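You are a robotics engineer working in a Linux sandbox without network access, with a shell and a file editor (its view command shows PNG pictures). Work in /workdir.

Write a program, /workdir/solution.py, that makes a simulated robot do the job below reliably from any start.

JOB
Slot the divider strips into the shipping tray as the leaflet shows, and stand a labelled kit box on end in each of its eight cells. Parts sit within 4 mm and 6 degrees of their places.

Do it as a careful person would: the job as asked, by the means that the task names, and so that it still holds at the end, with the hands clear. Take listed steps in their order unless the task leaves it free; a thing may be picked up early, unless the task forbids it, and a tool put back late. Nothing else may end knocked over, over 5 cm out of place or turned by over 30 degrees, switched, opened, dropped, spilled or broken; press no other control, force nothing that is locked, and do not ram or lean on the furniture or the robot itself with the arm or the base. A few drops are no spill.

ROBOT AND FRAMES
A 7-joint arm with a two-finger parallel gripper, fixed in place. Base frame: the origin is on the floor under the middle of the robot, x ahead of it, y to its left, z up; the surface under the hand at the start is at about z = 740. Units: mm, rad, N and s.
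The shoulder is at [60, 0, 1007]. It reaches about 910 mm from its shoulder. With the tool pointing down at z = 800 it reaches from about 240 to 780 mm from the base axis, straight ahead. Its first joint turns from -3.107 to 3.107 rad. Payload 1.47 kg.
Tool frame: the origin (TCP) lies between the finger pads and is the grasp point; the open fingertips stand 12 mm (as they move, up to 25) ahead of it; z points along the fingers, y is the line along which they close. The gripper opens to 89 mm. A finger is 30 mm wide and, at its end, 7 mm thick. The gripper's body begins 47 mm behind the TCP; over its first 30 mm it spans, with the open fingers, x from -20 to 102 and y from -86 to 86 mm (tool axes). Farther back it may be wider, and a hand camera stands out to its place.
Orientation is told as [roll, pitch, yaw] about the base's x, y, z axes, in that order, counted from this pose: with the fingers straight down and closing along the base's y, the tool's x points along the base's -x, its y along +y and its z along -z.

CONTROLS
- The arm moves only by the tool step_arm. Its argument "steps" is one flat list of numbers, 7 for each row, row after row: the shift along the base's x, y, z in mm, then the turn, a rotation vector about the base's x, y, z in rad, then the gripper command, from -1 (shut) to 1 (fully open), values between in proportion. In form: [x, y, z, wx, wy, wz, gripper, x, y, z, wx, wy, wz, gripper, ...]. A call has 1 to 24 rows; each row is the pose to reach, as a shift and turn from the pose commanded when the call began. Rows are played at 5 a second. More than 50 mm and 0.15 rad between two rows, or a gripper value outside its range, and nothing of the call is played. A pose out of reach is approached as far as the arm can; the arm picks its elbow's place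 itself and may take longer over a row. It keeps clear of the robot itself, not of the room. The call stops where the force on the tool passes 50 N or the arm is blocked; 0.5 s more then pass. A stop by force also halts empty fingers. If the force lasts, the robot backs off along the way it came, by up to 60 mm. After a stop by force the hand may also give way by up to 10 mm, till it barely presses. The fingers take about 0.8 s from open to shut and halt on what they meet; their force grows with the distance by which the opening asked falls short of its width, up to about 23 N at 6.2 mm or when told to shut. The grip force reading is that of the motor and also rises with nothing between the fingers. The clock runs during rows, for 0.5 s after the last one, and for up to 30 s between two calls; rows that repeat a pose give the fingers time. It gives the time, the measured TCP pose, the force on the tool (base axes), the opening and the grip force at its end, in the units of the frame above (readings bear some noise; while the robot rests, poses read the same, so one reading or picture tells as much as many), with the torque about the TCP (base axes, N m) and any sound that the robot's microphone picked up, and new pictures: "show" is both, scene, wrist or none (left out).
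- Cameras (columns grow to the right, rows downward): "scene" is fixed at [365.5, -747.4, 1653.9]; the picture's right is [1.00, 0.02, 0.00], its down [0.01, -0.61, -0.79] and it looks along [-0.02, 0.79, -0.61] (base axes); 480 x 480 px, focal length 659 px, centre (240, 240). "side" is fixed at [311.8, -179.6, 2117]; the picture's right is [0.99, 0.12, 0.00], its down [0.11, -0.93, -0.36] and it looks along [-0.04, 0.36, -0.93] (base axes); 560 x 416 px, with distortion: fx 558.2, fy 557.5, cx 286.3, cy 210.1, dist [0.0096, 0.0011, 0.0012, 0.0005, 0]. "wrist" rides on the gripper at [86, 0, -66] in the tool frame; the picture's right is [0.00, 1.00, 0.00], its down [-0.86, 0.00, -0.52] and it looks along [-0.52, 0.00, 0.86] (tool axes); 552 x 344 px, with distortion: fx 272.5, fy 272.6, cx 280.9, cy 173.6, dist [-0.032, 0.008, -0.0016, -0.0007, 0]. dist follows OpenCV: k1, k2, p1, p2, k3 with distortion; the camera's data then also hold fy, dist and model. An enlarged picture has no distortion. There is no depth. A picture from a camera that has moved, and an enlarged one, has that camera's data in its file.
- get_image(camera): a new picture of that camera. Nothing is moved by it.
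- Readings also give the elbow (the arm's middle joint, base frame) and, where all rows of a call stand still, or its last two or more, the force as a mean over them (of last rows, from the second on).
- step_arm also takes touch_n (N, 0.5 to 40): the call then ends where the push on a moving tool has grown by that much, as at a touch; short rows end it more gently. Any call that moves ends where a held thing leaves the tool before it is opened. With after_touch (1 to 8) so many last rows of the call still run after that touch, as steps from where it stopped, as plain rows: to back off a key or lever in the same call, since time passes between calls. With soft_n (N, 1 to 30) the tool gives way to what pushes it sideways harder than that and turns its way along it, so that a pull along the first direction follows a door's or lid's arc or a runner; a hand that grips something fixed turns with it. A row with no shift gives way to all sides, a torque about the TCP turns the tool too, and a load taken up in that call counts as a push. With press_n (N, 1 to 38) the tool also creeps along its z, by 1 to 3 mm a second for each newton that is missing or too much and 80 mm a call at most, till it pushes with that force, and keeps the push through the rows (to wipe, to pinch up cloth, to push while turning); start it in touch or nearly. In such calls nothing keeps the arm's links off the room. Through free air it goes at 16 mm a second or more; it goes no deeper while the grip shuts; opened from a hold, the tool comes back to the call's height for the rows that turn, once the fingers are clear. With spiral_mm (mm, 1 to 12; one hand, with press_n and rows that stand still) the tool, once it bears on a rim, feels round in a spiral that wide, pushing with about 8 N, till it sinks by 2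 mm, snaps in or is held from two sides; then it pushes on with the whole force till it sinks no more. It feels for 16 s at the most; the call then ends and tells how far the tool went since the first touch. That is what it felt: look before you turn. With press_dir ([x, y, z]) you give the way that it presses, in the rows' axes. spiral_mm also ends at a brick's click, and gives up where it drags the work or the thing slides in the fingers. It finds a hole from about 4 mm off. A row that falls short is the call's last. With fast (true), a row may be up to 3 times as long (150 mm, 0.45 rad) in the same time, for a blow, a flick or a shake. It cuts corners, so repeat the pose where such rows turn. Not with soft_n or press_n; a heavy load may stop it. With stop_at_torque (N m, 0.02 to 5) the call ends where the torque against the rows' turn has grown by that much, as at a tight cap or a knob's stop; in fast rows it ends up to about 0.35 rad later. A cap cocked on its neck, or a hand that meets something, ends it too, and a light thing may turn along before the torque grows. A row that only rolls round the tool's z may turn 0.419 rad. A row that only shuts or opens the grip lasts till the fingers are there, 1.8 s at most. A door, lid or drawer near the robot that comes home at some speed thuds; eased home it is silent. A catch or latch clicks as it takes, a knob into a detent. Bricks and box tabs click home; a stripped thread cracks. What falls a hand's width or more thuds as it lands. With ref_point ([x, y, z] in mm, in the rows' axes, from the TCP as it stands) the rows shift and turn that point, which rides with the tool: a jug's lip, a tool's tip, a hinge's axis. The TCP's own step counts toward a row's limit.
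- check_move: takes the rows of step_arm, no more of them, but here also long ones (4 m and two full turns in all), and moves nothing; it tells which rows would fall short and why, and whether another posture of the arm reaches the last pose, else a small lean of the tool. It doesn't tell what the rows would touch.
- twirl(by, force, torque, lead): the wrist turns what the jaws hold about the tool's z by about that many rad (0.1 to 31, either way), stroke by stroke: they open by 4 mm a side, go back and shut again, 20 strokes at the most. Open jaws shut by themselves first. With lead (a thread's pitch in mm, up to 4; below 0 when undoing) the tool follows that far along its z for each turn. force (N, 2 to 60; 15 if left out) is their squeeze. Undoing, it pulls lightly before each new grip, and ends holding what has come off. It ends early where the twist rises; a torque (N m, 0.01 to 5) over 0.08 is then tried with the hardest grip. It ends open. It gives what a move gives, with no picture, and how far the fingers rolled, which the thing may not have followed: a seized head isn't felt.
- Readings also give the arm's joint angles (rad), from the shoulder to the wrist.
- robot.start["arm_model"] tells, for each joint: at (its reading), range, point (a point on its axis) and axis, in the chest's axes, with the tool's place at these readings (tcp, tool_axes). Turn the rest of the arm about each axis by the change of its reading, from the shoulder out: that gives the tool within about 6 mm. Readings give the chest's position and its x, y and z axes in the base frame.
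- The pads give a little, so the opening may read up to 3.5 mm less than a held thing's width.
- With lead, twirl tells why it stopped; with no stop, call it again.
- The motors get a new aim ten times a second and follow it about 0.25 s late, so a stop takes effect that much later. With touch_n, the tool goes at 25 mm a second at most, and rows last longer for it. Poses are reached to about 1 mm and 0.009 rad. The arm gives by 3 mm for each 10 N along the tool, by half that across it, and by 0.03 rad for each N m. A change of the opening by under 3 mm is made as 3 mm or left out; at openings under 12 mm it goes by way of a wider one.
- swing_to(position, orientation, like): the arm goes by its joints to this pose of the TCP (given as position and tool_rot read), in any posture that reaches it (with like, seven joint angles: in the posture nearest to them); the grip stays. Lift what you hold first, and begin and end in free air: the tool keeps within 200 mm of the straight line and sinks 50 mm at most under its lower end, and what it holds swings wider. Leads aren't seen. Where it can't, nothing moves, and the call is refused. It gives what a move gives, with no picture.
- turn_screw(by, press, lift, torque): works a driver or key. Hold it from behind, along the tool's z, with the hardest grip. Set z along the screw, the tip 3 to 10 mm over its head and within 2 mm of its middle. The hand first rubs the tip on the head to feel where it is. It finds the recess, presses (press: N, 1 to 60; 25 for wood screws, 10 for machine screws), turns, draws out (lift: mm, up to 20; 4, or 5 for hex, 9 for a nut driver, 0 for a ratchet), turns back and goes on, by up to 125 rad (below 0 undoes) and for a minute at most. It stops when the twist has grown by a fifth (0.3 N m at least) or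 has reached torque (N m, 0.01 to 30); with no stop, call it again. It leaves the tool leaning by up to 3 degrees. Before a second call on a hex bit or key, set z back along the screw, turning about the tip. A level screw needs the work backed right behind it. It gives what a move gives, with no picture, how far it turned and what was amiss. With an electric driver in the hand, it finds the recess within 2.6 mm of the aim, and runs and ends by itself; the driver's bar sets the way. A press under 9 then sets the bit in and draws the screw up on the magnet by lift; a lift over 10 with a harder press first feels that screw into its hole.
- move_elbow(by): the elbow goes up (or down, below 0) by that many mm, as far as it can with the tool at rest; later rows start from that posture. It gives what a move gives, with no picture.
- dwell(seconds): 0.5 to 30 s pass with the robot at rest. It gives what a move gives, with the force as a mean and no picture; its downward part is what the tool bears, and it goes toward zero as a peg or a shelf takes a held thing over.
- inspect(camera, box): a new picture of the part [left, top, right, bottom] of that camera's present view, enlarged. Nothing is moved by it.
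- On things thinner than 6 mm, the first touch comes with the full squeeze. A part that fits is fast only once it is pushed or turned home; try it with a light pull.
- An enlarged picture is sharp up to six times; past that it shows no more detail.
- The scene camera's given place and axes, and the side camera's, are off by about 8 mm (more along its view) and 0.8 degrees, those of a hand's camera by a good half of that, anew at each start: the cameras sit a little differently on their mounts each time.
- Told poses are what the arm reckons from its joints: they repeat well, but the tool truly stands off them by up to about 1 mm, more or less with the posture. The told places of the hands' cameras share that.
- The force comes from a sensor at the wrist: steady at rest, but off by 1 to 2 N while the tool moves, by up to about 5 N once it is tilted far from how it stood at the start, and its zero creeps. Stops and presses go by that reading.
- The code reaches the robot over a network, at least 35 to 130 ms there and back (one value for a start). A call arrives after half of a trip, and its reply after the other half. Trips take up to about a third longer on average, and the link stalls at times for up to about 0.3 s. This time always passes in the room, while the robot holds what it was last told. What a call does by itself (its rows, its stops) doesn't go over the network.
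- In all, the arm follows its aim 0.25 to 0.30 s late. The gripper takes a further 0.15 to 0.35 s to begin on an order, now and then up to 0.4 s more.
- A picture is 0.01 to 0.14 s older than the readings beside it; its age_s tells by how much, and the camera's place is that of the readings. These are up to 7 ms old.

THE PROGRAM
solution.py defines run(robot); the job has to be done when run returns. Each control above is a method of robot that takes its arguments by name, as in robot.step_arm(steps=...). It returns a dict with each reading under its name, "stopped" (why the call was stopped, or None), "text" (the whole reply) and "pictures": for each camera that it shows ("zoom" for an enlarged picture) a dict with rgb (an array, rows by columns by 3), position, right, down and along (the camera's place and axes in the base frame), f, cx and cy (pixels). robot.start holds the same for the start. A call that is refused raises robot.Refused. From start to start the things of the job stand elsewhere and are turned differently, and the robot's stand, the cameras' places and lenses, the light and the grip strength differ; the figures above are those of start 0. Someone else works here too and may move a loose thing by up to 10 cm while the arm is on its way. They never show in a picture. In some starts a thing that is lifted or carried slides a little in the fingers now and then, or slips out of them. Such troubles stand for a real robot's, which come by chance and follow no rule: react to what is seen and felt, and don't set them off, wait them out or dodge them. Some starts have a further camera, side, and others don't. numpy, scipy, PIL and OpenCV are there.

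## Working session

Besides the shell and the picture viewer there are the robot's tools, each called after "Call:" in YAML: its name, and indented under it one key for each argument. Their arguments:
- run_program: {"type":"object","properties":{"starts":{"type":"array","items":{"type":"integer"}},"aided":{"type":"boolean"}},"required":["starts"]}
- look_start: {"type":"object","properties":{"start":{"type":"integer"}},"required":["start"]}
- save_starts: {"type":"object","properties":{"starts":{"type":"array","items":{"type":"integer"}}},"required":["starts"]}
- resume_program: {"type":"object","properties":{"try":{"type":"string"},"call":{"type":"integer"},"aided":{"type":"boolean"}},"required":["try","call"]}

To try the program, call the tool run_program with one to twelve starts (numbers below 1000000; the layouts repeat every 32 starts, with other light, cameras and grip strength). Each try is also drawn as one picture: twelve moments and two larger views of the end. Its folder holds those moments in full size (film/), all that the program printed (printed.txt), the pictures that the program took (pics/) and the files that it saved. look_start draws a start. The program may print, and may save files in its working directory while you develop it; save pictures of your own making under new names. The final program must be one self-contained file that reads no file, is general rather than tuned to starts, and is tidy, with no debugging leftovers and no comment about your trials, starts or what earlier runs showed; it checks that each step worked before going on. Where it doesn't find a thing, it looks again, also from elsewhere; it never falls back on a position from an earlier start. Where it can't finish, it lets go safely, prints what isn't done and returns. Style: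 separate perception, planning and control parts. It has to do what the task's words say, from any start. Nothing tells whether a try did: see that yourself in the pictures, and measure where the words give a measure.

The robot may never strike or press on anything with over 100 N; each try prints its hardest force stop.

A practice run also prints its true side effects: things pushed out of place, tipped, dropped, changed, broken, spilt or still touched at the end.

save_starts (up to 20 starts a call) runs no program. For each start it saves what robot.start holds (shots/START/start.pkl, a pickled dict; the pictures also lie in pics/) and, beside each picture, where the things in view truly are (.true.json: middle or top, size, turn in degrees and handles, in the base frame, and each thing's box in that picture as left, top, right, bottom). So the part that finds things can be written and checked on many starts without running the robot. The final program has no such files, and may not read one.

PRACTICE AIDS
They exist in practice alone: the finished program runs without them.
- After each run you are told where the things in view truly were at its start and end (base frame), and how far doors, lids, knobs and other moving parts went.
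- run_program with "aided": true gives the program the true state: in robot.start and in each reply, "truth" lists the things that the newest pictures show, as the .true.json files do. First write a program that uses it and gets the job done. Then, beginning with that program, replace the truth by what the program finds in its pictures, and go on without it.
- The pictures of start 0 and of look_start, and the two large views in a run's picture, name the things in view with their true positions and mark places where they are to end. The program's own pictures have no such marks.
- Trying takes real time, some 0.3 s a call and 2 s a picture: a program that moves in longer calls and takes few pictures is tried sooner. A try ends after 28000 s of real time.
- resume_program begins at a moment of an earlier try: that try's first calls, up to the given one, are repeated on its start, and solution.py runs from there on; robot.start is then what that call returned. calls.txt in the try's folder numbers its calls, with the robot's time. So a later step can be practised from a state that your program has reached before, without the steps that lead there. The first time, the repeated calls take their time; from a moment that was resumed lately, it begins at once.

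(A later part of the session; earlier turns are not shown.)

```bash
cd /workdir && cat src/27_scene.py src/30_plan.py
```

```text
# ======================================================================================
# Perception: what stands where
# ======================================================================================

def facing_the_robot(tray):
    """Of the tray's two like poses, the one whose front (-y) is toward the robot."""
    return tray if tray[:3, 1] @ (tray[:3, 3] - SHOULDER) > 0 else tray @ HALF_TURN


def like_poses(model, frame):
    """The poses that are as good as this one: a strip may be turned end for end."""
    return [frame] if model is BOX else [frame, frame @ HALF_TURN]


def is_like(thing, other):
    """Whether two things are of one kind and at about one pose."""
    return thing.model is other.model and any(np.all(np.less(apart(frame, other.frame), (8, 6 * DEG)))
                                              for frame in like_poses(thing.model, thing.frame))


def is_notched(views, frame, blocks):
    """Whether a strip's top edge is broken by slots, as the white one's is."""
    along = np.add.outer((-PITCH, 0, PITCH), np.arange(-16, 16.1, 0.5))
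    points = apply(frame, along[..., None] * X + WHITE.size[2] * Z)
    lines = np.vstack([sample(view.channel(GREY), view.project(points)[0])[view.sees(points, blocks).all(axis=1)]
                       for view in views])
    dips = ndimage.uniform_filter1d(lines, 9, axis=1).min(axis=1) / np.percentile(lines, 70, axis=1)
    trace(f"notch {np.median(dips):.2f}", None)
    return len(dips) > 0 and np.median(dips) < 0.83


def apart_from_each_other(fits, count, support):
    """The things of the best fits, no two of them in one place."""
    things = []
    for fit in sorted(fits, key=lambda fit: -fit.merit):
        thing = Thing(fit.model, fit.frame)
        if fit.holds(support) and not any(thing.overlaps(other) for other in things):
            things.append(thing)
    return things[:count]


class Scene:
    """The tray, the parts seated in it, the loose parts, and the things to keep clear of."""

    def __init__(self, tray):
        self.tray = Thing(TRAY, tray)
        self.seated = []     # the places that are filled
        self.loose = []
        self.fixtures = {}   # the leaflet and the strip holder, by model
        self.table = None    # the outline of as much of the table top as was seen

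    def target(self, place):
        return self.tray.frame @ place.frame

    def others(self, but=None):
        return [thing for thing in (*self.loose, *self.fixtures.values()) if thing is not but]

    def mark(self, place, seated):
        self.seated = [other for other in self.seated if other is not place] + [place] * seated
        self.tray.model = tray_model(self.seated)

    def blocks(self, but=None):
        """Everything solid, less one thing."""
        tray = [] if but is self.tray else [block.at(self.tray.frame) for block in self.tray.model.opaque]
        return tray + [thing.block for thing in self.others(but)]

    def lacking(self, model):
        """How many parts of this kind are neither seated nor in sight."""
        known = sum(thing.model is model for thing in (*self.seated, *self.loose))
        return sum(place.model is model for place in PLACES) - known

    def confirm(self, thing, views, ways, support=0.5):
        """Tells whether a thing is near where it is thought to be, and corrects its pose if so."""
        fit = fit_pose(views, thing.model, thing.frame, ways, self.blocks(but=thing))
        trace("confirm", thing, fit)
        if fit.holds(support):
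            thing.frame = fit.frame
        return fit.holds(support)

    def gone(self, view, but=None):
        """The loose parts that the view should show and doesn't."""
        missed = []
        for part in self.loose:
            blocks = self.blocks(but=part)
            top = apply(part.frame, part.model.points[seen_from_above(part.model, part.frame, part.model.points)])
            if part is not but and view.sees(top, blocks).mean() > 0.7:
                fit = fit_pose([view], part.model, part.frame, on_the_level(part.frame, 4, 2), blocks)
                trace("gone?", part, fit)
                missed += [part] * (fit.support < 0.33)
        return missed

    def find_tray(self, views):
        """Finds the tray anew, with what is seated in it."""
        old = self.tray.frame
        blocks = [thing.block for thing in self.others()]
        guesses = [min(like_poses(TRAY, rough.frame), key=lambda frame: apart(frame, old)[1])
                   for rough in find_resting(views, TRAY, pose(TABLE * Z), 6, blocks)]
        fit = max((fit_pose(views, self.tray.model, guess, on_the_level(guess, 6, 2), blocks)
                   for guess in (old, *guesses)), key=lambda fit: fit.merit)
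        trace("find tray", self.tray, fit)
        if fit.holds() and fit.count > 80:
            self.tray.frame = fit.frame
        return self.tray.frame is fit.frame

    def find_table(self, views):
        """Takes for the table what has the colour that is seen round the tray."""
        ticks = np.arange(-750, 751, 10.0)
        cells = self.tray.frame[:3, 3] + np.stack(np.meshgrid(ticks, ticks, 0), axis=-1)[:, :, 0]
        hues = np.array([unit(sample(view.rgb, view.project(cells)[0])) for view in views])
        seen = np.array([view.sees(cells, self.blocks()) for view in views])
        gap = self.tray.block.distance(cells)
        alike = np.linalg.norm(hues - np.median(hues[seen & (gap > 5) & (gap < 60)], axis=0), axis=-1) < 0.07
        bare = ndimage.binary_opening(2 * np.sum(alike & seen, axis=0) > seen.sum(axis=0))
        feet = np.vstack([thing.block.corners() for thing in (self.tray, *self.loose) if thing.upright])
        self.table = ConvexHull(np.vstack([cells[bare], feet[feet[:, 2] < TABLE + 3]])[:, :2])

    def find_fixture(self, model, views):
        blocks = self.blocks(but=self.fixtures.get(model))
        fits = find_resting(views, model, pose(TABLE * Z), 10, blocks, self._off([self.tray]))
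        trace("fixture", None, *fits[:2])
        if fits and fits[0].holds(0.4, 5.0):
            self.fixtures[model] = Thing(model, fits[0].frame)

    @staticmethod
    def _off(things):
        """A test for points that are neither in nor under the things."""
        return lambda points: ~np.any([thing.block.hides(points, thing.middle + 1e5 * Z)
                                       | thing.block.hides(points, thing.middle - 1e5 * Z) for thing in things], axis=0)

    def _standing_boxes(self, views):
        fits = find_resting(views, BOX, pose(TABLE * Z), 8 + 4 * self.lacking(BOX), self.blocks(),
                            self._off([self.tray, *self.others()]))
        return apart_from_each_other(fits, self.lacking(BOX), 0.45)

    def _standing_strips(self, views):
        wanted = self._off([self.tray, *self.others(but=self.fixtures.get(HOLDER))])
        fits = [fit for model in (WHITE, BEIGE) if self.lacking(model)
                for fit in find_resting(views, model, pose((TABLE + FLOOR) * Z), 30, self.blocks(), wanted)]
        strips = apart_from_each_other(fits, self.lacking(WHITE) + self.lacking(BEIGE), 0.5)
        for strip in strips:
            strip.model = WHITE if is_notched(views, strip.frame, self.blocks()) else BEIGE
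            if self.lacking(strip.model) and self.confirm(strip, views, freedom((18, 2, 0), (0, 0, 1))):
                yield strip

    def _add(self, fit):
        """Takes up a part that was fitted in any attitude, if the fit is good."""
        part = Thing(fit.model, fit.frame)
        trace("add", None, fit)
        good = fit.holds(0.55) and not any(part.overlaps(other) for other in self.loose)
        self.loose += [part] * good
        return good

    def _find_standing(self, views):
        """Finds the things outside the tray, all of which stand upright."""
        self.loose = []
        self.fixtures.pop(HOLDER, None)
        self.find_fixture(LEAFLET, views)
        if self.lacking(BOX):
            self.loose += self._standing_boxes(views)
        for strip in self._standing_strips(views):
            self.loose.append(strip)
        self.find_fixture(HOLDER, views)

    def _find_fallen(self, views, before):
        """Looks closer at the standing parts that are not where they were before, and for the rest in any attitude."""
        for part in [part for part in self.loose if not any(is_like(part, old) for old in before)]:
            self.loose.remove(part)
            self._add(right_way_up(views, part.model, part.frame, self.blocks()))
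        for model in (BOX, WHITE, BEIGE):
            while self.lacking(model) and self._add(find_lying(views, model, self.blocks())):
                pass

    def survey(self, views, before):
        """Finds everything but the tray anew. `before` lists the loose parts as they were last known, if they were."""
        for place in PLACES:
            if place not in self.seated and self.is_seated(place, self.fit_at(place, views)):
                self.mark(place, seated=True)
        self._find_standing(views)
        if before is not None:
            self._find_fallen(views, before)
        self.find_table(views)

    def fit_at(self, place, views):
        """Fits a part where it should sit in the tray, or somewhat above."""
        target = Thing(place.model, self.target(place))
        blocks = [block for block in self.blocks() if np.any(block.half != target.block.half)
                  or np.linalg.norm(block.frame[:3, 3] - target.middle) > 15]
        top = pose(Z * place.model.size[2])
        rough = search_pose(views, place.model, target.frame, freedom((8, 8, 10), (0, 0, 2), top), 1.5, blocks)
        fit = refine_pose(views, place.model, rough, freedom((8, 8, 10), (2, 4, 3), top), blocks)
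        trace("at place", target, fit)
        return fit

    def miss(self, place, fit):
        """The shift that would bring a part's middle to that of its place."""
        return ((self.target(place) - fit.frame) @ place.model.hull.frame)[:3, 3]

    def is_seated(self, place, fit):
        miss = self.miss(place, fit)
        return (fit.holds() and np.linalg.norm(miss[:2]) < 5.0 and abs(miss[2]) < 3.7
                and apart(fit.frame, self.target(place))[1] < 4.5 * DEG)


# ======================================================================================
# Planning: routes
# ======================================================================================

def within_reach(tool, pivot=None):
    """The tool pose, leaned outward about the pivot as far as is needed to reach it."""
    pivot = apply(tool, 40 * Z) if pivot is None else pivot
    axis = unit(np.cross(pivot - SHOULDER, Z))
    for angle in np.arange(0, 50, 0.5) * DEG:
        leaned = turned_about(tool, pivot, axis * angle)
        if spare_reach(leaned) > 0:
            break
    return leaned


def raised(tool, by):
    return within_reach(shifted(tool, by * Z))


def sweep(start, goal, inward=0.0):
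    """Tool poses from start to goal round the arm's first axis, wound the way the last joint allows."""
    ends = []
    for tool in (start, goal):
        lean, heading = lean_and_heading(tool)
        angle = bearing(tool[:3, 3])
        wound = angle + twist(tool)
        ends.append([angle, radius(tool[:3, 3]), tool[2, 3], wound + wrap(heading - wound), *lean])
    count = int(max(apart(start, goal)[0] / 12, abs(ends[1][3] - ends[0][3]) / 0.08)) + 2
    values = np.linspace(*ends, count)
    values[:, 1] -= inward * np.sin(np.linspace(0, np.pi, count))
    return [within_reach(pose(polar(*value[:3]), turn(value[4:]) @ pointing_down(value[3])))
            for value in values[1:-1]] + [goal]


def gaps(points, frames, blocks, most):
    """For each block nearby, its distance (up to `most`) from points that are carried through these poses."""
    cloud = np.concatenate([apply(frame, points) for frame in frames])
    low, high = cloud.min(axis=0), cloud.max(axis=0)
    for block in blocks:
        middle, extent = block.frame[:3, 3], np.abs(block.frame[:3, :3]) @ block.half + abs(most)
        if np.all((middle + extent > low) & (middle - extent < high)):
            near = cloud[cloud[:, 2] < middle[2] + extent[2]]
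            yield block.distance(near[(np.abs(near - middle) < extent).all(axis=1)]).min(initial=most)


def clearance(points, frames, blocks, most):
    return min(gaps(points, frames, blocks, most), default=most)


def is_clear(points, frames, blocks, margin):
    return all(gap >= margin for gap in gaps(points, frames, blocks, margin))


def plan_route(start, goal, points, blocks, margin):
    """Legs from start to goal: up, across at the lowest height that keeps the margin, and down."""
    best, widest = None, 4.0
    for rise, inward in itertools.product((0, 15, 30, 45, 60, 80, 100, 125, 150, 175, 220, 280), (0, 50, 110)):
        height = goal[2, 3] + rise
        first, last = raised(start, max(height - start[2, 3], 0)), raised(goal, rise)
        across = sweep(first, last, inward)
        room = clearance(points, [first, *across], blocks, margin)
        if room > widest + 1 or room >= margin:
            best, widest = [sweep(start, first), across, sweep(last, goal)], room
        if room >= margin:
            break
    return best


def view_pose(camera_on_tool, point, distance, twisted, pitch):
    """The tool pose that has the point a little above the picture's middle, clear of the fingers."""
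    axes = pointing_down(bearing(point) + twisted) @ turn(Y * pitch)
    camera = pose(axes=axes) @ camera_on_tool
    return within_reach(pose(point - apply(camera, (0, -0.09 * distance, distance)), axes), point)


def lifting_spot(scene, part):
    """Where a part is best lifted: beside the tray, away from the table's edges and well within reach."""
    side = np.sign(apply(inverse(scene.tray.frame), part.middle)[0])
    return apply(scene.tray.frame, (205 * side, 15, part.model.size[2] / 2))


def low_way(scene, box, tool):
    """Tool poses that carry a held box just over the table toward its lifting spot, as far as the way is clear."""
    way = (lifting_spot(scene, box) - box.middle) * (1, 1, 0)
    points = np.vstack([hand_points(BOX.size[1]), apply(inverse(tool) @ box.frame, BOX.skin)])
    blocks = scene.blocks(but=box)
    margin = max(clearance(points, [tool], blocks, 12.0) - 1, 3.0)
    steps = (shifted(tool, distance * unit(way)) for distance in np.arange(10, np.linalg.norm(way), 10))
    return list(itertools.takewhile(lambda step: spare_reach(step) > 0 and is_clear(points, [step], blocks, margin), steps))
```

```bash
cd /workdir && cat src/33_grips.py src/36_moves.py
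```

```text
# ======================================================================================
# Planning: grips, and how parts go into the tray
# ======================================================================================

class Grip:
    """A way to take a part: tool poses in its frame, the last of them where the fingers shut.

    A grip takes the part by its faces, unless it has a `depth`: then it takes a strip by its long
    edges and reaches that far past its upper face.
    """

    def __init__(self, approach, opening, cost, depth=None):
        self.approach, self.opening, self.cost, self.depth = approach, opening, cost, depth
        self.tool, self.hold = approach[-1], inverse(approach[-1])


@functools.lru_cache
def top_grips(model):
    """Grips on a standing part, square ones cheapest; the others are for where the arm has to lean.

    A strip is taken off its middle: there the fingers miss the strip that crosses it, and the camera
    sees its near end.
    """
    offset, bite = {BOX: (0.0, 32.0), WHITE: (27.0, 36.0), BEIGE: (34.0, 36.0)}[model]
    grips = []
    for side, pitch, skew in itertools.product((1, -1), range(-28, 29, 4), range(-24, 25, 2)):
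        for gap, aside, less, cost in ((16, 0, 0, 0), (9, 0, 0, 6), (9, 0, 12, 30), (9, 2.5, 0, 40), (9, -2.5, 0, 40)):
            height = model.size[2] - bite + less + fingertips(model.size[1])
            square = pose((side * offset, aside, height), pointing_down(0 if side > 0 else np.pi))
            tool = turned_about(square, apply(square, 15 * Z), (skew * X + pitch * Y) * DEG)
            grips.append(Grip([shifted(tool, 40 * Z), tool], model.size[1] + gap + abs(skew) // 4 * 2,
                              cost + abs(pitch) + 2 * abs(skew) + 10 * (skew != 0)))
    return grips


@functools.lru_cache
def rim_grips(model):
    """Grips from all round a part's rim."""
    along, up = ((-25, 0, 25), (28, 50, 75, 100, 122)) if model is BOX else ((-85, -45, 45, 85), (22, 36, 52, 66))
    grips = []
    for x, z, pitch, heading in itertools.product(along, up, range(-180, 180, 15), (0, np.pi)):
        axes = turn(pitch * DEG * Y) @ pointing_down(heading)
        tool = pose((x, 0, z), axes) @ pose(-fingertips(model.size[1]) * Z)
        if is_clear(model.skin, [inverse(tool)], body_blocks(0), 6.0):
            cost = np.hypot(x, z - model.size[2] / 2) / 4 + abs(pitch) / 2 + 4 * (x * axes[0, 0] < 0)
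            approach = [tool @ pose(-back * Z) for back in (70, 35, 0)]
            grips += [Grip(approach, model.size[1] + gap, cost + extra) for gap, extra in ((22, 0), (11, 12))]
    return grips


@functools.lru_cache
def edge_grips(model):
    """Grips on a strip that lies flat. It only just fits into the open hand, so one finger goes down
    beside it first and pushes it a little, and then the other one is swung down."""
    grips = []
    half_width, thickness = model.size[2] / 2, model.size[1]
    for face, heading, side, x in itertools.product((1, -1), (0, np.pi), (1, -1), (0, -20, 20, -45, 45, -70, 70)):
        underside = model.hull.frame @ pose(x * X, turn(face * np.pi / 2 * X)) @ pose(-thickness / 2 * Z)
        for depth, cost in ((18, 0), (11, 10), (1, 35)):
            level = pose((thickness - depth + fingertips(FULL_OPENING)) * Z, pointing_down(heading))
            rolled = turned_about(level, -side * half_width * Y, side * np.arcsin((depth + 8) / FULL_OPENING) * X)
            steps = ((rolled, -4, 45), (rolled, -4, 0), (rolled, 1.5, 0), (level, 4, 0))
            grip = Grip([underside @ shifted(tool, (0, side * y, z)) for tool, y, z in steps],
                        FULL_OPENING, 60 + cost + abs(x) * 0.7, depth)
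            grip.hold = inverse(underside @ level)
            grips.append(grip)
    return grips


def bite_of(model, hold):
    """How far the fingertips reach over the top edge of a held part."""
    return model.size[2] - apply(inverse(hold), fingertips(model.size[1]) * Z)[2]


def fit_for_tray(model, hold):
    """Whether a part that is held so can be put into the tray: flat between the pads, and by its top edge."""
    offset, bite = abs(inverse(hold)[0, 3]), bite_of(model, hold)
    if model is BOX:
        return abs(hold[2, 1]) < 2 * DEG and lean_of(hold) < 18 * DEG and 17 < bite < 45
    return lean_of(hold) < 36 * DEG and 8 < bite < 50 and (18 if model is BEIGE else 0) < offset < 70


def placing_pose(model, target, hold, tray):
    """The pose in which a held part is best brought to the target, and what speaks against it.

    The camera sees the tray best from outside its rim.
    """
    options = []
    for frame in like_poses(model, target):
        tool = frame @ inverse(hold)
        inward = tool[:3, 0] @ (tray[:3, 3] - target[:3, 3]) > 20
        awkward = abs(twist(tool)) > TWIST_LIMIT or spare_reach(shifted(tool, 100 * Z)) < 0
        options.append((frame, 5 * inward + abs(twist(tool)) + 100 * awkward))
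    return min(options, key=lambda option: option[1])


def entry_height(scene, place):
    """How far above its place a part is when it enters, and when it is clear of all that is in the tray."""
    tops = [TRAY_SIZE[2]] + [other.block.corners()[:, 2].max() for other in scene.seated]
    return max(top for top in tops if top < BOX.size[2]) - place.frame[2, 3], max(tops) - place.frame[2, 3]


def release_offset(scene, place, hold):
    """Where to let go, from the place (tray's axes): beside a seated box only the fingertips have room."""
    sides = [np.sign(other.frame[1, 3] - place.frame[1, 3]) for other in scene.seated
             if other.model is place.model is BOX and apart(other.frame, place.frame)[0] < 1.1 * PITCH]
    if not sides:
        return -2.0 * Z
    return np.array([0, -0.5 * sum(sides), bite_of(BOX, hold) + 16 * abs(hold[0, 2]) - 6.5])


# ======================================================================================
# Planning: what to do next
# ======================================================================================

Take = collections.namedtuple("Take", "part grip")
Roll = collections.namedtuple("Roll", "part hinge tool")    # tips a flat box up about the x axis of `hinge`
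Slide = collections.namedtuple("Slide", "part opening path")


class Room:
    """The free space round a part."""

    def __init__(self, scene, part):
        self.scene, self.part = scene, part
        self.things = scene.blocks(but=part)
        floor = Block(shifted(scene.tray.frame, FLOOR / 2 * Z), (*TRAY.hull.half[:2], FLOOR / 2))
        self.blocks = [Block.between((-2000, -2000, 0), (2000, 2000, TABLE)), floor, *self.things]
        self.bounds = ConvexHull(np.vstack([scene.table.points[scene.table.vertices], SHOULDER[:2]]))

    def admits(self, tools, opening, margin=2.0):
        """Whether the hand can come down from above to the first of the tool poses and go through the rest."""
        if not is_clear(hand_points(opening), tools[-1:], self.blocks, margin):
            return False
        postures = [Posture(tool) for tool in tools]
        if not all(posture.easy for posture in postures):
            return False
        spines = np.vstack([posture.spine for posture in postures])
        low = np.vstack([apply(tool, hand_points(opening)) for tool in tools])
        descent = [shifted(tools[0], rise * Z) for rise in (30, 60, 100, 150)]
        return (depth_inside(self.bounds, low[low[:, 2] < TABLE + 300]).min() > -25
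                and is_clear(spines, [np.eye(4)], self.blocks, 65.0)
                and is_clear(hand_points(opening), descent + tools, self.blocks, margin))

    def bears(self, frame, inset):
        """Whether the part's middle would be that far from the table's edges."""
        return depth_inside(self.scene.table, Thing(self.part.model, frame).middle) > inset


def standing_grips(room, place):
    """The grips at the top of a standing part that the arm reaches and that have room, with their costs, best first."""
    part, scene, options = room.part, room.scene, []
    for grip in top_grips(part.model):
        tool = part.frame @ grip.tool
        if min(spare_reach(tool), spare_reach(shifted(tool, 25 * Z))) > 1 and abs(twist(tool)) < TWIST_LIMIT:
            placing = placing_pose(part.model, scene.target(place), grip.hold, scene.tray.frame)[1]
            options.append((grip.cost + placing + 0.5 * abs(twist(tool)), grip))
    for cost, grip in sorted(options, key=lambda option: option[0])[:600]:
        if is_clear(hand_points(grip.opening), part.frame @ grip.approach, room.things, 2.0):
            yield cost, grip


def open_grips(room, frame, grips):
    """Those of the grips that the hand gets to if the part is at this pose, best first."""
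    leans = [lean_of(frame @ grip.tool) / DEG for grip in grips]
    for lean, grip in sorted(zip(leans, grips), key=lambda option: option[1].cost + option[0] ** 2 / 180):
        if lean < 94 and room.admits(list(frame @ grip.approach), grip.opening, 1.5 if grip.depth else 3.0):
            yield grip


def all_grips(model):
    return rim_grips(model) + ([] if model is BOX else edge_grips(model))


def box_rests(room, attitudes):
    """Poses for a box on a clear part of the table, well within reach, nearest first."""
    start = room.part.middle
    spots = [np.r_[start[:2] + shift, TABLE] for shift in itertools.product(range(-600, 601, 25), repeat=2)]
    spots = sorted((spot for spot in spots if 400 < radius(spot) < 660 and room.bears(pose(spot), 85)),
                   key=lambda spot: np.linalg.norm(spot - start))
    blocks = [room.scene.tray.block, *room.things]
    facing = yaw_of(room.part.frame[:, 1:]) - np.pi / 2
    for margin, spot, yaw in itertools.product((45.0, 22.0), spots, sorted(range(-150, 181, 30), key=abs)):
        for attitude in attitudes:
            frame = level_pose(*spot, facing + bearing(spot) - bearing(start) + yaw * DEG) @ attitude
            if is_clear(BOX.hull.frame[None, :3, 3], [frame], blocks, margin + 21) and is_clear(BOX.skin, [frame], blocks, margin):
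                yield frame


def strip_rests(room):
    """Poses for a strip across the top of a standing box, from where it can be taken by its top edge."""
    model = room.part.model
    grips = [grip for grip in rim_grips(model) if fit_for_tray(model, grip.hold) and lean_of(grip.hold) < 20 * DEG]
    flat = pose((0, model.size[2] / 2 - 6, BOX.size[2] + model.size[1] / 2), turn(np.pi / 2 * X))
    boxes = [box for box in room.scene.loose if box.model is BOX and box.upright]
    for yaw, box in itertools.product(sorted(range(0, 360, 15), key=lambda yaw: abs(np.sin(2 * yaw * DEG))), boxes):
        frame = box.frame @ level_pose(0, 0, 0, yaw * DEG) @ flat
        if is_clear(model.skin, [shifted(frame, 12 * Z)], room.things, 9.0) and any(open_grips(room, frame, grips)):
            yield from like_poses(model, frame)


def rests_of(room):
    """Lists of poses in which a part can be put down for a better grip, those nearest to the goal first."""
    if room.part.model is BOX:
        on_side = [pose(BOX.size[0] / 2 * Z, turn(side * np.pi / 2 * Y)) @ inverse(BOX.hull.frame) for side in (1, -1)]
        yield from (list(itertools.islice(box_rests(room, attitudes), 150)) for attitudes in ([np.eye(4)], on_side))
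    else:
        yield list(itertools.islice(strip_rests(room), 30))


def way_out(tool):
    """The shift that takes the opened fingers off a part."""
    return 45 * Z if abs(tool[2, 1]) < 0.5 else -60 * tool[:3, 2]


def choose_rest(room, rests, hold, opening):
    """The first of the rests to which a part that is held so can be brought, or None."""
    for rest in rests:
        tool = rest @ inverse(hold)
        if (lean_of(tool) < (70 if room.part.model is BOX else 94) * DEG
                and room.admits([shifted(tool, way_out(tool)), shifted(tool, 2 * Z)], opening)):
            return rest
    return None


def takes_of(room):
    """Ways to take a fallen part and bring it into the tray or to a rest."""
    part = room.part
    grips = list(itertools.islice(open_grips(room, part.frame, all_grips(part.model)), 30))
    yield from (Take(part, grip) for grip in grips if fit_for_tray(part.model, grip.hold))
    for rests in rests_of(room) if grips else ():
        yield from (Take(part, grip) for grip in grips if choose_rest(room, rests, grip.hold, grip.opening) is not None)


def rolled(move, degrees):
    """The tool pose when a box has been tipped by this much. At first the box is also pushed along the table."""
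    axes, edge = move.hinge[:3, :3], move.hinge[:3, 3]
    return shifted(turned_about(move.tool, edge, axes[:, 0] * degrees * DEG), -0.3 * min(degrees, 30) * axes[:, 1])


def rolls_of(room, frame):
    """Ways to tip a box that lies flat, too wide for the hand, onto its side: one finger on it, one against it."""
    width, height = BOX.size[:2]
    if room.part.model is not BOX or Thing(BOX, frame).block.corners()[:, 2].max() > TABLE + height + 5:
        return
    tip = np.array([0, width, height - FULL_OPENING * np.sin(16 * DEG)])
    for way, heading in itertools.product((0, np.pi), repeat=2):
        hinge = level_pose(*Thing(BOX, frame).middle[:2], TABLE, yaw_of(frame[:, 2:]) + way) @ pose(-width / 2 * Y)
        level = pose(tip + (0, -FULL_OPENING / 2, fingertips(FULL_OPENING)), pointing_down(heading))
        move = Roll(room.part, hinge, hinge @ turned_about(level, tip, -16 * DEG * X))
        landing = shifted(frame, -70 * hinge[:3, 1])
        tools = [shifted(move.tool, 8 * hinge[:3, 1]), *(rolled(move, degrees) for degrees in (20, 40, 60, 78))]
        if (room.bears(landing, 70) and is_clear(BOX.skin, [frame, landing], room.things, 6.0)
                and room.admits(tools, FULL_OPENING, 0.5)):
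            yield move


def slides_of(room, place):
    """Ways to slide a part, under the fingertips, to where the hand can get at it; shortest first."""
    part = room.part
    flat = abs(part.frame[2, 1]) > 0.7
    depths = np.arange(0, 130.0)
    top = part.middle + depths[part.block.distance(part.middle + np.outer(depths, Z)) < 0].max() * Z
    opening = 50.0 * flat
    lengthwise = wrap(2 * (bearing(part.middle) - yaw_of(part.frame[:, 2:]))) / 2
    ways = np.arange(0, 360, 30) * DEG + yaw_of(part.frame) if flat else yaw_of(part.frame[:, 1:]) + np.array([90, -90]) * DEG
    margin = clearance(part.model.skin, [part.frame], room.things, 5.0) - 1.5
    for distance, way, turning in itertools.product((40, 80, 130, 200, 280), ways, (0, 1)[:1 + (flat and part.model is BOX)]):
        shift = distance * np.array([np.cos(way), np.sin(way), 0])
        yaw = turning * np.clip(lengthwise, -distance / 130, distance / 130)
        steps = [turned_about(pose(share * shift), top + share * shift, share * yaw * Z)
                 for share in np.linspace(0, 1 + 10 / distance, distance // 8)]
        goal = steps[-2] @ part.frame
        if not (room.bears(goal, 60) and is_clear(part.model.skin, steps @ part.frame, room.things, margin)):
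            continue
        moved = Room(room.scene, part)
        moved.part = Thing(part.model, goal)
        if any(standing_grips(moved, place) if part.upright else itertools.chain(
                rolls_of(room, goal), open_grips(room, goal, all_grips(part.model)))):
            for twisted in (0, 45, -45, 90, -90, 135, -135):
                tool = pose(top + fingertips(opening) * Z, pointing_down(bearing(top) + twisted * DEG))
                tool = shifted(within_reach(shifted(tool, 40 * Z), top + 40 * Z), -40 * Z)
                if room.admits(list(steps @ shifted(tool, 4 * Z)), opening):
                    yield Slide(part, opening, list(steps @ tool))
                    break


def moves_toward(scene, place):
    """For each loose part and kind of move, the moves that bring the filling of a place nearer; best first.

    What rests on other things or lies over the tray comes before the standing parts. What lies on the table
    comes after them, when there is more room.
    """
    rooms = sorted((Room(scene, part) for part in scene.loose if part.model is place.model),
                   key=lambda room: -room.part.middle[2])
    fallen = [room for room in rooms if not room.part.upright]
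    shaft = Block(scene.tray.frame, TRAY.hull.half + (0, 0, 300))
    over_tray = [room for room in fallen if not is_clear(place.model.skin, [room.part.frame], [shaft], -4.0)]
    urgent = [room for room in fallen if room in over_tray or room.part.middle[2] > TABLE + 80
              or np.abs(room.part.frame[2, :3]).max() < 0.99]
    yield from (takes_of(room) for room in urgent)
    yield from (slides_of(room, place) for room in over_tray)
    standing = []
    for room in (room for room in rooms if room.part.upright):
        options = list(itertools.islice(standing_grips(room, place), 3))
        distance = np.linalg.norm(room.part.middle - lifting_spot(scene, room.part))
        standing += [(cost + distance / 4, [Take(room.part, grip) for _, grip in options]) for cost, _ in options[:1]]
    yield from (takes for _, takes in sorted(standing, key=lambda option: option[0]))
    yield from (takes_of(room) for room in fallen if room not in urgent)
    yield from (rolls_of(room, room.part.frame) for room in fallen)
    yield from (slides_of(room, place) for room in rooms if room not in over_tray)


def next_move(scene, place, tried):
    """The best move, or None. Where a kind of move was tried on a part in vain, another of that kind is taken."""
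    for moves in map(iter, moves_toward(scene, place)):
        move = next(moves, None)
        if move:
            failures = sum(kind is type(move) and np.all(np.less(apart(frame, move.part.frame), (15, 0.3)))
                           for kind, frame in tried)
            if failures < 3:
                return [move, *itertools.islice(moves, failures)][-1]
    return None
```

```bash
cd /workdir && cat src/40_control.py src/50_job.py
```

```text
# ======================================================================================
# Control
# ======================================================================================

class Trouble(Exception):
    """A step didn't go as planned."""


class Arm:
    """Moves the tool through poses and works the gripper."""

    ROW_TIME, ROW_TURN, ROWS = 0.2, 0.14, 20

    def __init__(self, robot):
        self.robot = robot
        self.reading = robot.start
        self.asked_opening = robot.start["opening"]

    @property
    def tool(self):
        spin = Rotation.from_euler("xyz", self.reading["tool_rot"]).as_matrix()
        return pose(self.reading["position"], spin @ pointing_down(np.pi))

    @property
    def opening(self):
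        return self.reading["opening"]

    def _call(self, control, **arguments):
        """Makes a call; tells whether it ended early at a touch that was asked for."""
        try:
            self.reading = control(**arguments)
        except self.robot.Refused as refusal:
            raise Trouble(f"a move was refused: {refusal}") from refusal
        stopped = self.reading["stopped"]
        if stopped and not ("touch_n" in arguments and "as was asked" in stopped):
            raise Trouble(f"the arm {stopped}")
        return bool(stopped)

    def _play(self, rows, **options):
        start, steps = self.tool, []
        for row in rows:
            steps += [*(row[:3, 3] - start[:3, 3]), *rotvec_of(row[:3, :3] @ start[:3, :3].T),
                      np.clip(2 * self.asked_opening / FULL_OPENING - 1, -1, 1)]
        touched = self._call(self.robot.step_arm, steps=[float(value) for value in steps], **options)
        if not touched and "press_n" not in options and np.any(np.array(apart(self.tool, rows[-1])) > (6.0, 0.05)):
            raise Trouble("the arm fell short of its goal")
        return touched

    def follow(self, path, speed=200.0, touch=None):
        """Goes through tool poses, easing in and out; with `touch` (N) it tells whether it ended at a touch."""
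        path = [self.tool, *path]
        lengths = [max(np.divide(apart(a, b), (speed * self.ROW_TIME, self.ROW_TURN))) for a, b in zip(path, path[1:])]
        marks = np.concatenate([[0], np.cumsum(np.maximum(lengths, 1e-6))])
        places = interp1d(marks, np.array(path)[:, :3, 3], axis=0)
        turns = Slerp(marks, Rotation.from_matrix(np.array(path)[:, :3, :3]))
        cuts = np.linspace(0, marks[-1], int(marks[-1] // self.ROWS) + 2)
        for begin, end in zip(cuts, cuts[1:]):
            count = int(np.ceil(end - begin))
            paces = np.ones(count) if touch else np.r_[0.3, 0.7, np.ones(count - 1), 0.6, 0.2, 0]
            stops = np.minimum(begin + (end - begin) * np.cumsum(paces) / paces.sum(), end)
            rows = [pose(place, axes) for place, axes in zip(places(stops), turns(stops).as_matrix())]
            if self._play(rows, **({"touch_n": touch} if touch else {})):
                return True
        return False

    def move(self, goal, **how):
        return self.follow([goal], **how)

    def settle(self, goal):
        """Goes to a pose and takes out most of what the arm misses it by."""
        for share in (1.0, 0.6, 0.6):
            distance, angle = apart(self.tool, goal)
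            if distance < 0.55 and angle < 0.005:
                break
            miss = inverse(self.tool) @ goal
            share = share if distance > 1.5 else 0.6
            self.move(nudged(self.tool, share * np.r_[miss[:3, 3], rotvec_of(miss)]), speed=80.0)

    def press(self, force, path=(), rows=4):
        """Presses down on what the fingers touch, and keeps that push along a path of close poses."""
        start = self.tool
        pressing = {"press_n": force, "press_dir": [0, 0, -1]}
        if rows:
            self._play([start] * rows, **pressing)
        for first in range(0, len(path), self.ROWS):
            sunk = self.tool[2, 3] - (path[first - 1] if first else start)[2, 3]
            self._play([shifted(tool, sunk * Z) for tool in path[first:first + self.ROWS]], **pressing)

    def grip(self, opening):
        self.asked_opening = opening
        self._play([self.tool])

    @property
    def askew(self):
        """Whether the elbow has drifted out of the arm's upright plane."""
        return abs(self.reading["joint angles"][2]) > 0.35

    def swing(self, goal):
        """Goes by the joints to a pose in free air, and has the elbow in the arm's plane there."""
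        joints = self.reading["joint angles"]
        spin = Rotation.from_matrix(goal[:3, :3] @ pointing_down(np.pi).T)
        like = [bearing(goal[:3, 3]), joints[1], 0, joints[3], 0, joints[5], -twist(goal)]
        self._call(self.robot.swing_to, position=goal[:3, 3].tolist(), orientation=spin.as_euler("xyz").tolist(),
                   like=[float(angle) for angle in like])


class Cameras:
    """Takes views with the hand's camera and with the fixed one."""

    def __init__(self, robot, arm):
        self.robot, self.arm = robot, arm
        self.mount = np.eye(4)   # how the hand's camera sits, from its told pose
        self.offset = None       # the move from the fixed camera's told pose to its true one, once known
        self.first = {name: View(robot.start["pictures"][name], np.eye(4)) for name in ("wrist", "scene")}
        self.on_tool = inverse(arm.tool) @ self.first["wrist"].told

    def near(self):
        reply = self.robot.inspect(camera="wrist", box=[0, 0, *self.first["wrist"].rgb.shape[1::-1]])
        fingers = [block.grown(0.5).at(self.arm.tool) for block in finger_blocks(self.arm.opening + 2)]
        return View(reply["pictures"]["zoom"], self.mount, fingers)

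    def afar(self, point, span=380.0):
        """An enlarged view from the fixed camera, `span` mm wide round a point."""
        arm, whole = self.arm, self.first["scene"]
        offset = np.eye(4) if self.offset is None else self.offset
        pixel, depth = whole.project(apply(inverse(offset), point))
        size = np.array(whole.rgb.shape[1::-1])
        half = int(min(span * whole.focal / depth, *size) / 2)
        middle = np.clip(pixel.astype(int), half, size - half)
        reply = self.robot.inspect(camera="scene", box=np.r_[middle - half, middle + half].tolist())
        hand = [block.at(arm.tool) for block in finger_blocks(arm.opening) + body_blocks(arm.opening)]
        view = View(reply["pictures"]["zoom"], np.eye(4), hand + arm_blocks(arm.tool, arm.reading["elbow"]))
        view.mount = inverse(view.told) @ offset @ view.told
        return view

    def fixed(self, point):
        """The fixed camera's view of a point in a list, which is empty unless that camera's pose is known well."""
        return [] if self.offset is None else [self.afar(point)]

    def both(self, point):
        return [self.near(), *self.fixed(point)]


# ======================================================================================
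# The job
# ======================================================================================

class Packer:
    """Fills the tray's places one by one, and takes stock anew whenever a step goes amiss."""

    MOVES = 14   # how many moves may be spent on one place

    def __init__(self, robot):
        self.arm = Arm(robot)
        self.cameras = Cameras(robot, self.arm)
        overview = self.cameras.first["scene"]
        self.work_bearing = bearing(overview.on_level(overview.centre, TABLE))
        self.scene = None
        self.stale = True     # whether things may have moved since they were last seen
        self.upset = None     # where a part last fell or was pushed
        self.held, self.hold = None, None   # the part in the fingers, and its pose in the tool frame

    # ---- getting about and looking ----

    def travel(self, goal, margin=20.0):
        """Goes to a tool pose on a route that is clear of all that is known."""
        points = [hand_points(int(max(self.arm.opening, self.arm.asked_opening)))]
        if self.held:
            points.append(apply(self.hold, self.held.model.skin))
        if max(lean_of(self.arm.tool), lean_of(goal)) > 50 * DEG:
            points.append(Block(pose(LAST_JOINT), (100, 100, 50)).skin(25.0))
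        blocks = self.scene.blocks(but=self.held) if self.scene else []
        legs = plan_route(self.arm.tool, goal, np.vstack(points), blocks, margin)
        if not legs:
            raise Trouble("there is no clear route")
        for leg in legs:
            if np.any(np.array(apart(self.arm.tool, leg[-1])) > (1.5, 0.01)):
                self.arm.follow(leg, speed=140.0 if self.held else 230.0)

    def look_at(self, point, twisted=90, pitch=0.3, distance=300.0):
        """A view of a point from high enough to be clear of the leaflet."""
        self.travel(view_pose(self.cameras.on_tool, point, distance, twisted * DEG, pitch))
        return self.cameras.near()

    def look_along(self, reach, half_angle, twisted=90):
        """Views along an arc over the table."""
        leftmost = min(self.work_bearing + half_angle * DEG, MAST_BEARING - 8 * DEG * (reach > 600))
        angles = np.linspace(self.work_bearing - half_angle * DEG, leftmost, 7)
        if bearing(self.arm.tool[:3, 3]) > self.work_bearing:
            angles = angles[::-1]
        return [self.look_at(polar(angle, reach, TABLE + 110), twisted) for angle in angles]

    def look_around(self, point):
        """Views of one spot from all sides."""
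        spot = polar(min(bearing(point), MAST_BEARING - 10 * DEG), np.clip(radius(point), 400, 720), TABLE + 80)
        return [self.look_at(spot, twisted, pitch) for twisted, pitch in ((140, 0.0), (90, 0.5), (0, 0.0), (-90, -0.2))]

    def straighten_arm(self):
        self.arm.asked_opening = FULL_OPENING
        self.arm.follow(sweep(self.arm.tool, raised(self.arm.tool, max(TABLE + 370 - self.arm.tool[2, 3], 0))))
        self.arm.swing(pose(polar(self.work_bearing, 450, TABLE + 370), pointing_down(self.work_bearing + 90 * DEG)))

    def calibrate(self, views):
        """Finds the tray, and from more views of it how the camera sits on the hand."""
        fits = [fit for view in views for fit in find_resting([view], TRAY, pose(TABLE * Z), 3)]
        fits = [fit_pose([fit.matches[0][0]], TRAY, fit.frame, freedom((8, 8, 18), (0, 0, 1)), grain=2.0)
                for fit in fits if fit.matches]
        best = max(fits, key=lambda fit: fit.merit, default=None)
        trace("first tray", None, best)
        if not best or not best.holds(0.4, 9.0):
            raise Trouble("the tray wasn't found")
        tray = best.frame
        views += self.look_around(tray[:3, 3])
        for _ in range(2):
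            result = calibrate_mount(views, tray)
            if not result:
                raise Trouble("the tray wasn't seen well enough")
            self.cameras.mount, tray = result
        trace(f"mount {self.cameras.mount[:3, 3]} {rotvec_of(self.cameras.mount) / DEG} tray {tray[:3, 3]}", None)
        self.scene = Scene(facing_the_robot(tray))

    def find_tray(self, views):
        if self.scene:
            return self.scene.find_tray(views + self.cameras.fixed(self.scene.tray.middle))
        with contextlib.suppress(Trouble):
            self.calibrate(views)
        return self.scene is not None

    def take_stock(self):
        """Looks the table over; where things are missing, looks again from other places."""
        self.straighten_arm()
        before = self.scene.loose if self.scene else None
        views = [] if self.upset is None else self.look_around(self.upset)
        for reach, half_angle, twisted in ((560, 60, 90), (700, 50, 90), (420, 80, 60)):
            views += self.look_along(reach, half_angle, twisted)
            if not self.find_tray(views):
                continue
            scene, cameras = self.scene, self.cameras
            self.stale, self.work_bearing = False, bearing(scene.tray.middle)
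            scene.survey(views, before)
            if cameras.offset is None:
                cameras.offset = calibrate_fixed([cameras.afar(scene.tray.middle, span) for span in (1100, 440)],
                                                 [scene.tray, *scene.others()])
            trace("stock " + str([(t.model.name[:5], *np.round(t.middle[:2]).tolist(), round(tilt_of(t.frame) / DEG)) for t in self.scene.others()]), None)
            if LEAFLET in scene.fixtures and not any(map(scene.lacking, (WHITE, BEIGE, BOX))):
                return
        if self.stale:
            raise Trouble("the tray wasn't found")

    # ---- taking a part and putting it down ----

    def reach_for(self, part, grip):
        """Brings the fingers to either side of a part's faces."""
        arm, scene = self.arm, self.scene
        if part.upright:
            arm.asked_opening = 70
            self.travel(raised(part.frame @ grip.tool, 70 if part.model is BOX else 115), margin=12.0)
            view = self.cameras.near()
            if not scene.confirm(part, [view], on_the_level(part.frame, 9, 4)) or scene.gone(view, but=part):
                raise Trouble(f"the {part.model.name} or a part near it isn't where it was")
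            arm.asked_opening = grip.opening
            arm.follow(sweep(arm.tool, within_reach(part.frame @ grip.approach[0])), speed=120.0)
        else:
            arm.asked_opening = grip.opening
            self.travel(part.frame @ grip.approach[0], margin=12.0)
        if arm.move(part.frame @ grip.tool, touch=4.0):
            raise Trouble(f"the fingers met something on their way to the {part.model.name}")
        views = [self.cameras.near()] if part.upright else self.cameras.both(part.middle)
        if not scene.confirm(part, views, freedom((6, 3, 1), (0.5, 0.5, 2)), support=0.35):
            raise Trouble(f"the {part.model.name} isn't between the fingers")

    def straddle(self, strip, grip):
        """Brings the fingers to the long edges of a flat strip; where it lies on something, feels for that first."""
        arm = self.arm
        arm.asked_opening = FULL_OPENING
        self.travel(raised(strip.frame @ grip.approach[0], 40), margin=12.0)
        if not self.scene.confirm(strip, [self.cameras.near()], on_the_level(strip.frame, 9, 4)):
            raise Trouble(f"the {strip.model.name} isn't where it was")
        above, *steps = strip.frame @ grip.approach
        arm.move(above, speed=100.0)
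        flush = grip.depth < strip.model.size[1]
        if flush:
            arm.move(shifted(steps[0], 8 * Z), touch=4.0)
            arm.move(shifted(steps[0], -7 * Z), speed=8.0, touch=2.0)
            arm.press(3.0, rows=3)
            lift = max(arm.tool[2, 3] + 2 - steps[0][2, 3], -4.0)
            steps = [shifted(step, lift * Z) for step in steps]
        elif arm.move(steps[0], touch=3.0):
            raise Trouble(f"the fingers met something on their way to the {strip.model.name}")
        if arm.follow(steps, speed=5.0, touch=5.0):
            raise Trouble(f"the fingers didn't get past the {strip.model.name}")
        if flush:
            arm.press(2.0)
        strip.frame = arm.tool @ grip.hold

    def pick(self, part, grip):
        arm = self.arm
        width = part.model.size[2 if grip.depth else 1]
        (self.straddle if grip.depth else self.reach_for)(part, grip)
        arm.grip(width - 3 if grip.depth else 0)
        if not -2.0 < arm.opening - width < 6.0:
            raise Trouble(f"the fingers didn't close on the {part.model.name}")
        self.held, self.hold = part, inverse(arm.tool) @ part.frame
        arm.move(raised(arm.tool, 12 if part.model is BOX and part.upright else 24), speed=50.0)
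        skew = 0 if grip.depth else abs(grip.tool[1, 2]) / DEG
        self.measure_hold(self.cameras.both(part.middle), roll=4 + skew)

    def still_holds(self):
        return self.arm.opening > max(self.held.model.size[1] - 3.0, self.arm.asked_opening + 1.0)

    def measure_hold(self, views, roll=1.0):
        """Finds how the part now sits in the fingers; it may have slid or turned between the pads."""
        part = self.held
        if not self.still_holds():
            raise Trouble(f"the {part.model.name} slipped out of the fingers")
        part.frame = self.arm.tool @ self.hold
        pads = inverse(self.hold) @ pose(12 * Z)
        near = fit_pose(views, part.model, part.frame, freedom((3, 1.4, 3), (roll, 1.5, 0.7), pads))
        rough = search_pose(views, part.model, part.frame, freedom((12, 0, 14), (roll, 14, 0), pads), 2.5)
        far = fit_pose(views, part.model, rough, freedom((3, 1.4, 6), (1, 1.5, 0.7), pads))
        trace("hold", part, near, far)
        fit = far if far.count > 1.05 * near.count else near
        if not fit.holds(0.35, 3.0):
            raise Trouble(f"the {part.model.name} wasn't made out in the fingers")
        part.frame, self.hold = fit.frame, inverse(self.arm.tool) @ fit.frame

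    def carry_low(self):
        way = low_way(self.scene, self.held, self.arm.tool)
        if len(way) > 1:
            self.arm.follow(way, speed=140.0)

    def let_go(self, gap=5.5):
        self.arm.grip(np.clip(self.arm.opening + gap, 16, FULL_OPENING))
        self.held = None
        self.arm.move(within_reach(shifted(self.arm.tool, way_out(self.arm.tool))), speed=50.0)

    def set_down(self):
        """Puts the held part down where it can be taken in a better way."""
        part, arm, room = self.held, self.arm, Room(self.scene, self.held)
        opening = min(round(arm.opening) + 11, FULL_OPENING)
        rest = choose_rest(room, itertools.chain.from_iterable(rests_of(room)), self.hold, opening)
        if rest is None:
            raise Trouble(f"there is no room to put the {part.model.name} down")
        trace(f"rest {rest[:3, 3]} tilt {tilt_of(rest) / DEG:.0f} lean {lean_of(rest @ inverse(self.hold)) / DEG:.0f}", None)
        self.travel(shifted(rest, 16 * Z) @ inverse(self.hold), margin=10.0)
        with contextlib.suppress(Trouble):
            self.measure_hold(self.cameras.both(Thing(part.model, rest).middle), roll=4.0)
        if not arm.move(shifted(rest, 6 * Z) @ inverse(self.hold), touch=4.0):
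            arm.move(shifted(rest, -2 * Z) @ inverse(self.hold), speed=10.0, touch=2.5)
        part.frame = rest
        self.let_go(gap=11.0)

    # ---- parts that the hand can't get at ----

    def roll(self, move):
        """Tips a flat box onto its side."""
        arm, across = self.arm, move.hinge[:3, 1]
        arm.asked_opening = FULL_OPENING
        self.travel(shifted(move.tool, 6 * across + 50 * Z), margin=12.0)
        if not self.scene.confirm(move.part, [self.cameras.near()], on_the_level(move.part.frame, 3, 2), 0.4):
            raise Trouble("the fallen box isn't where it was")
        if arm.move(shifted(move.tool, 6 * across + 5 * Z), touch=4.0):
            raise Trouble("the fingers met something on their way to the fallen box")
        arm.move(shifted(move.tool, -3 * across + 5 * Z), touch=4.0)
        arm.press(13.0, rows=5)
        move = Roll(move.part, shifted(move.hinge, -3 * across), arm.tool)
        for _ in range(6):
            done = apart(move.tool, arm.tool)[1] / DEG
            if done > 75:
                break
            drift = arm.tool[:3, 3] - rolled(move, done)[:3, 3]
            with contextlib.suppress(Trouble):
                arm.press(13.0, [shifted(rolled(move, angle), drift) for angle in np.arange(done + 1.7, 80, 1.7)], rows=0)
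            self.cameras.afar(move.part.middle)
        arm.move(shifted(arm.tool, -25 * across + 12 * Z), speed=30.0)
        arm.move(arm.tool @ pose(-50 * Z), speed=50.0)

    def drag(self, path, opening):
        """Sets the fingertips on a part at the path's first pose and draws it along."""
        self.arm.grip(opening)
        self.arm.move(shifted(path[0], 10 * Z), touch=4.0)
        if not self.arm.move(shifted(path[0], -12 * Z), speed=10.0, touch=3.0):
            raise Trouble("the fingers didn't come down on the part")
        start = self.arm.tool[2, 3] - path[0][2, 3]
        self.arm.press(5.0, [shifted(tool, start * Z) for tool in (*path[1:], path[-1])])
        self.arm.move(raised(self.arm.tool, 20), speed=50.0)

    def slide(self, move):
        self.travel(shifted(move.path[0], 40 * Z), margin=12.0)
        self.drag(move.path, move.opening)

    # ---- putting it in its place ----

    def tool_for(self, place, offset):
        """The tool pose that has the held part at an offset (tray's axes) from its place."""
        tray = self.scene.tray.frame
        frame, _ = placing_pose(place.model, tray @ place.frame, self.hold, tray)
        return shifted(frame, tray[:3, :3] @ offset) @ inverse(self.hold)

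    def sight_tray(self, views):
        return self.scene.confirm(self.scene.tray, views, on_the_level(self.scene.tray.frame, 6, 2), support=0.55)

    def follow_tray(self):
        """Looks for the tray round where it was, with the part still in the fingers."""
        views = []
        for twisted in (90, 0, -90)[::1 if twist(self.arm.tool) > 0 else -1]:
            heading = bearing(self.scene.tray.middle) + twisted * DEG
            tool = pose(np.r_[self.scene.tray.middle[:2], TABLE + 400], pointing_down(heading)) @ pose(70 * X)
            self.travel(within_reach(tool))
            views.append(self.cameras.near())
            views[-1].screens.append(self.held.model.hull.at(self.arm.tool @ self.hold))
        self.held.frame = self.arm.tool @ self.hold
        if not self.scene.find_tray(views):
            raise Trouble("the tray isn't where it was")

    def line_up(self, place, height):
        """Measures the hold and the tray and brings the part over its place; tells whether the tray was there."""
        for _ in range(3):
            views = self.cameras.both((self.scene.tray.middle + self.arm.tool[:3, 3] - 50 * Z) / 2)
            self.measure_hold(views)
            if not self.sight_tray(views):
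                return False
            goal = within_reach(self.tool_for(place, np.r_[release_offset(self.scene, place, self.hold)[:2], height]))
            distance, angle = apart(self.arm.tool, goal)
            close = distance < 4 and angle < 1.5 * DEG
            if not close and self.arm.move(goal, touch=5.0):
                return False
            self.arm.settle(goal)
            if close:
                break
        return True

    def insert(self, place):
        entry, clear = entry_height(self.scene, place)
        offset = release_offset(self.scene, place, self.hold)
        for nudge in ((0, 0), (0, 0), (0, 0), (1.2, 0), (-1.2, 0), (0, 1.2), (0, -1.2)):
            self.travel(within_reach(self.tool_for(place, (clear + 22) * Z)))
            if not self.line_up(place, clear + 22):
                self.follow_tray()
                continue
            if self.arm.move(self.tool_for(place, np.r_[offset[:2], entry + 5]), touch=5.0):
                continue
            if not self.line_up(place, entry + 5):
                continue
            aside = release_offset(self.scene, place, self.hold) + place.frame[:3, :2] @ nudge
            self.arm.settle(self.tool_for(place, np.r_[aside[:2], entry + 5]))
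            self.arm.move(self.tool_for(place, aside), touch=6.0)
            left = (self.arm.tool @ self.hold)[2, 3] - self.scene.target(place)[2, 3]
            trace(f"left {left:.1f}", None)
            if left < (bite_of(BOX, self.hold) + 10 if place.model is BOX else 5):
                self.scene.loose.remove(self.held)
                self.scene.mark(place, seated=True)
                self.let_go()
                return
        raise Trouble(f"the {place.model.name} didn't go into its place")

    def measure_at(self, place):
        """Looks from above and from the front how a part sits in its place."""
        arm, scene = self.arm, self.scene
        arm.asked_opening = FULL_OPENING
        if np.linalg.norm(arm.tool[:2, 3] - scene.target(place)[:2, 3]) > 80:
            tools = [frame @ pose(axes=pointing_down(0)) for frame in like_poses(TRAY, scene.target(place))]
            self.travel(raised(min(tools, key=lambda tool: abs(twist(tool))), 250))
        arm.move(raised(arm.tool, TABLE + 240 + 20 * (place.model is BOX) - arm.tool[2, 3]))
        views = [self.cameras.near()]
        aside = arm.tool[:3, 1] * np.sign(arm.tool[:3, 1] @ (SHOULDER - arm.tool[:3, 3]))
        arm.move(within_reach(shifted(arm.tool, 70 * aside + 10 * Z)))
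        views += self.cameras.both(scene.tray.middle)
        if arm.askew:
            arm.swing(arm.tool)
        scene.confirm(scene.tray, views, on_the_level(scene.tray.frame, 6, 2), support=0.4)
        return scene.fit_at(place, views)

    def centre(self, box, shift):
        """Slides a box lengthwise within its cell."""
        length = shift @ box[:3, 0]
        start = pose(apply(box, -25 * np.sign(length) * X + (BOX.size[2] + fingertips(0)) * Z), self.arm.tool[:3, :3])
        self.arm.asked_opening = 0
        self.arm.move(shifted(start, 25 * Z))
        self.drag([shifted(start, share * (length + 1.5 * np.sign(length)) * box[:3, 0]) for share in (0, 0.5, 1)], 0)

    def check(self, place):
        """Makes sure that the part sits in its place, a box near the middle of its cell."""
        fit = self.measure_at(place)
        for _ in range(3 * (place.model is BOX)):
            shift = self.scene.miss(place, fit)
            if not (fit.holds() and 2.6 < np.linalg.norm(shift[:2]) < 7 and abs(shift @ fit.frame[:3, 0]) > 1):
                break
            self.centre(fit.frame, shift)
            fit = self.measure_at(place)
        if not self.scene.is_seated(place, fit):
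            self.scene.mark(place, seated=False)
            self.upset = self.scene.target(place)[:3, 3]
            raise Trouble(f"the {place.model.name} doesn't sit in its place")

    # ---- the whole job ----

    def make(self, move, place):
        """Carries out a move toward filling a place."""
        trace(f"--- place {PLACES.index(place)} {type(move).__name__} {move.part.middle} tilt {tilt_of(move.part.frame) / DEG:.0f}" + (f" cost {move.grip.cost:.0f} open {move.grip.opening} depth {move.grip.depth} lean {lean_of(move.part.frame @ move.grip.tool) / DEG:.0f}" if isinstance(move, Take) else ""), None)
        if not isinstance(move, Take):
            self.stale, self.upset = True, move.part.middle
            (self.roll if isinstance(move, Roll) else self.slide)(move)
            return
        stood = move.part.upright
        self.pick(*move)
        if not fit_for_tray(place.model, self.hold):
            self.set_down()
            return
        if stood and place.model is BOX:
            self.carry_low()
        self.insert(place)

    def free_hand(self):
        """After trouble: puts down what the fingers hold, and takes them off what they touch."""
        arm = self.arm
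        if self.held and self.still_holds():
            with contextlib.suppress(Trouble):
                self.set_down()
        if self.held:
            self.upset = arm.tool[:3, 3]
            self.scene.loose = [part for part in self.scene.loose if part is not self.held]
            if self.still_holds():
                arm.move(shifted(arm.tool, (TABLE + 40 - arm.tool[2, 3]) * Z), touch=4.0)
        if self.held or arm.tool[2, 3] < TABLE + 200:
            self.let_go()

    def fill(self, place):
        """Tells whether the place could be filled."""
        tried, stumped = [], 0
        for _ in range(self.MOVES):
            try:
                if self.stale:
                    self.free_hand()
                    self.take_stock()
                if place in self.scene.seated:
                    self.check(place)
                    return True
                move = next_move(self.scene, place, tried)
                if not move:
                    stumped += 1
                    raise Trouble(f"no {place.model.name} is there to be taken")
                tried.append((type(move), move.part.frame))
                self.make(move, place)
            except Trouble as trouble:
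                print(f"Looking again: {trouble}.")
                self.stale = True
                if stumped > 1:
                    break
        return False

    def pack(self):
        for place in PLACES:
            if not self.fill(place):
                print("NOT DONE from place", PLACES.index(place))
                return
        print("DONE")


def run(robot):
    Packer(robot).pack()
```

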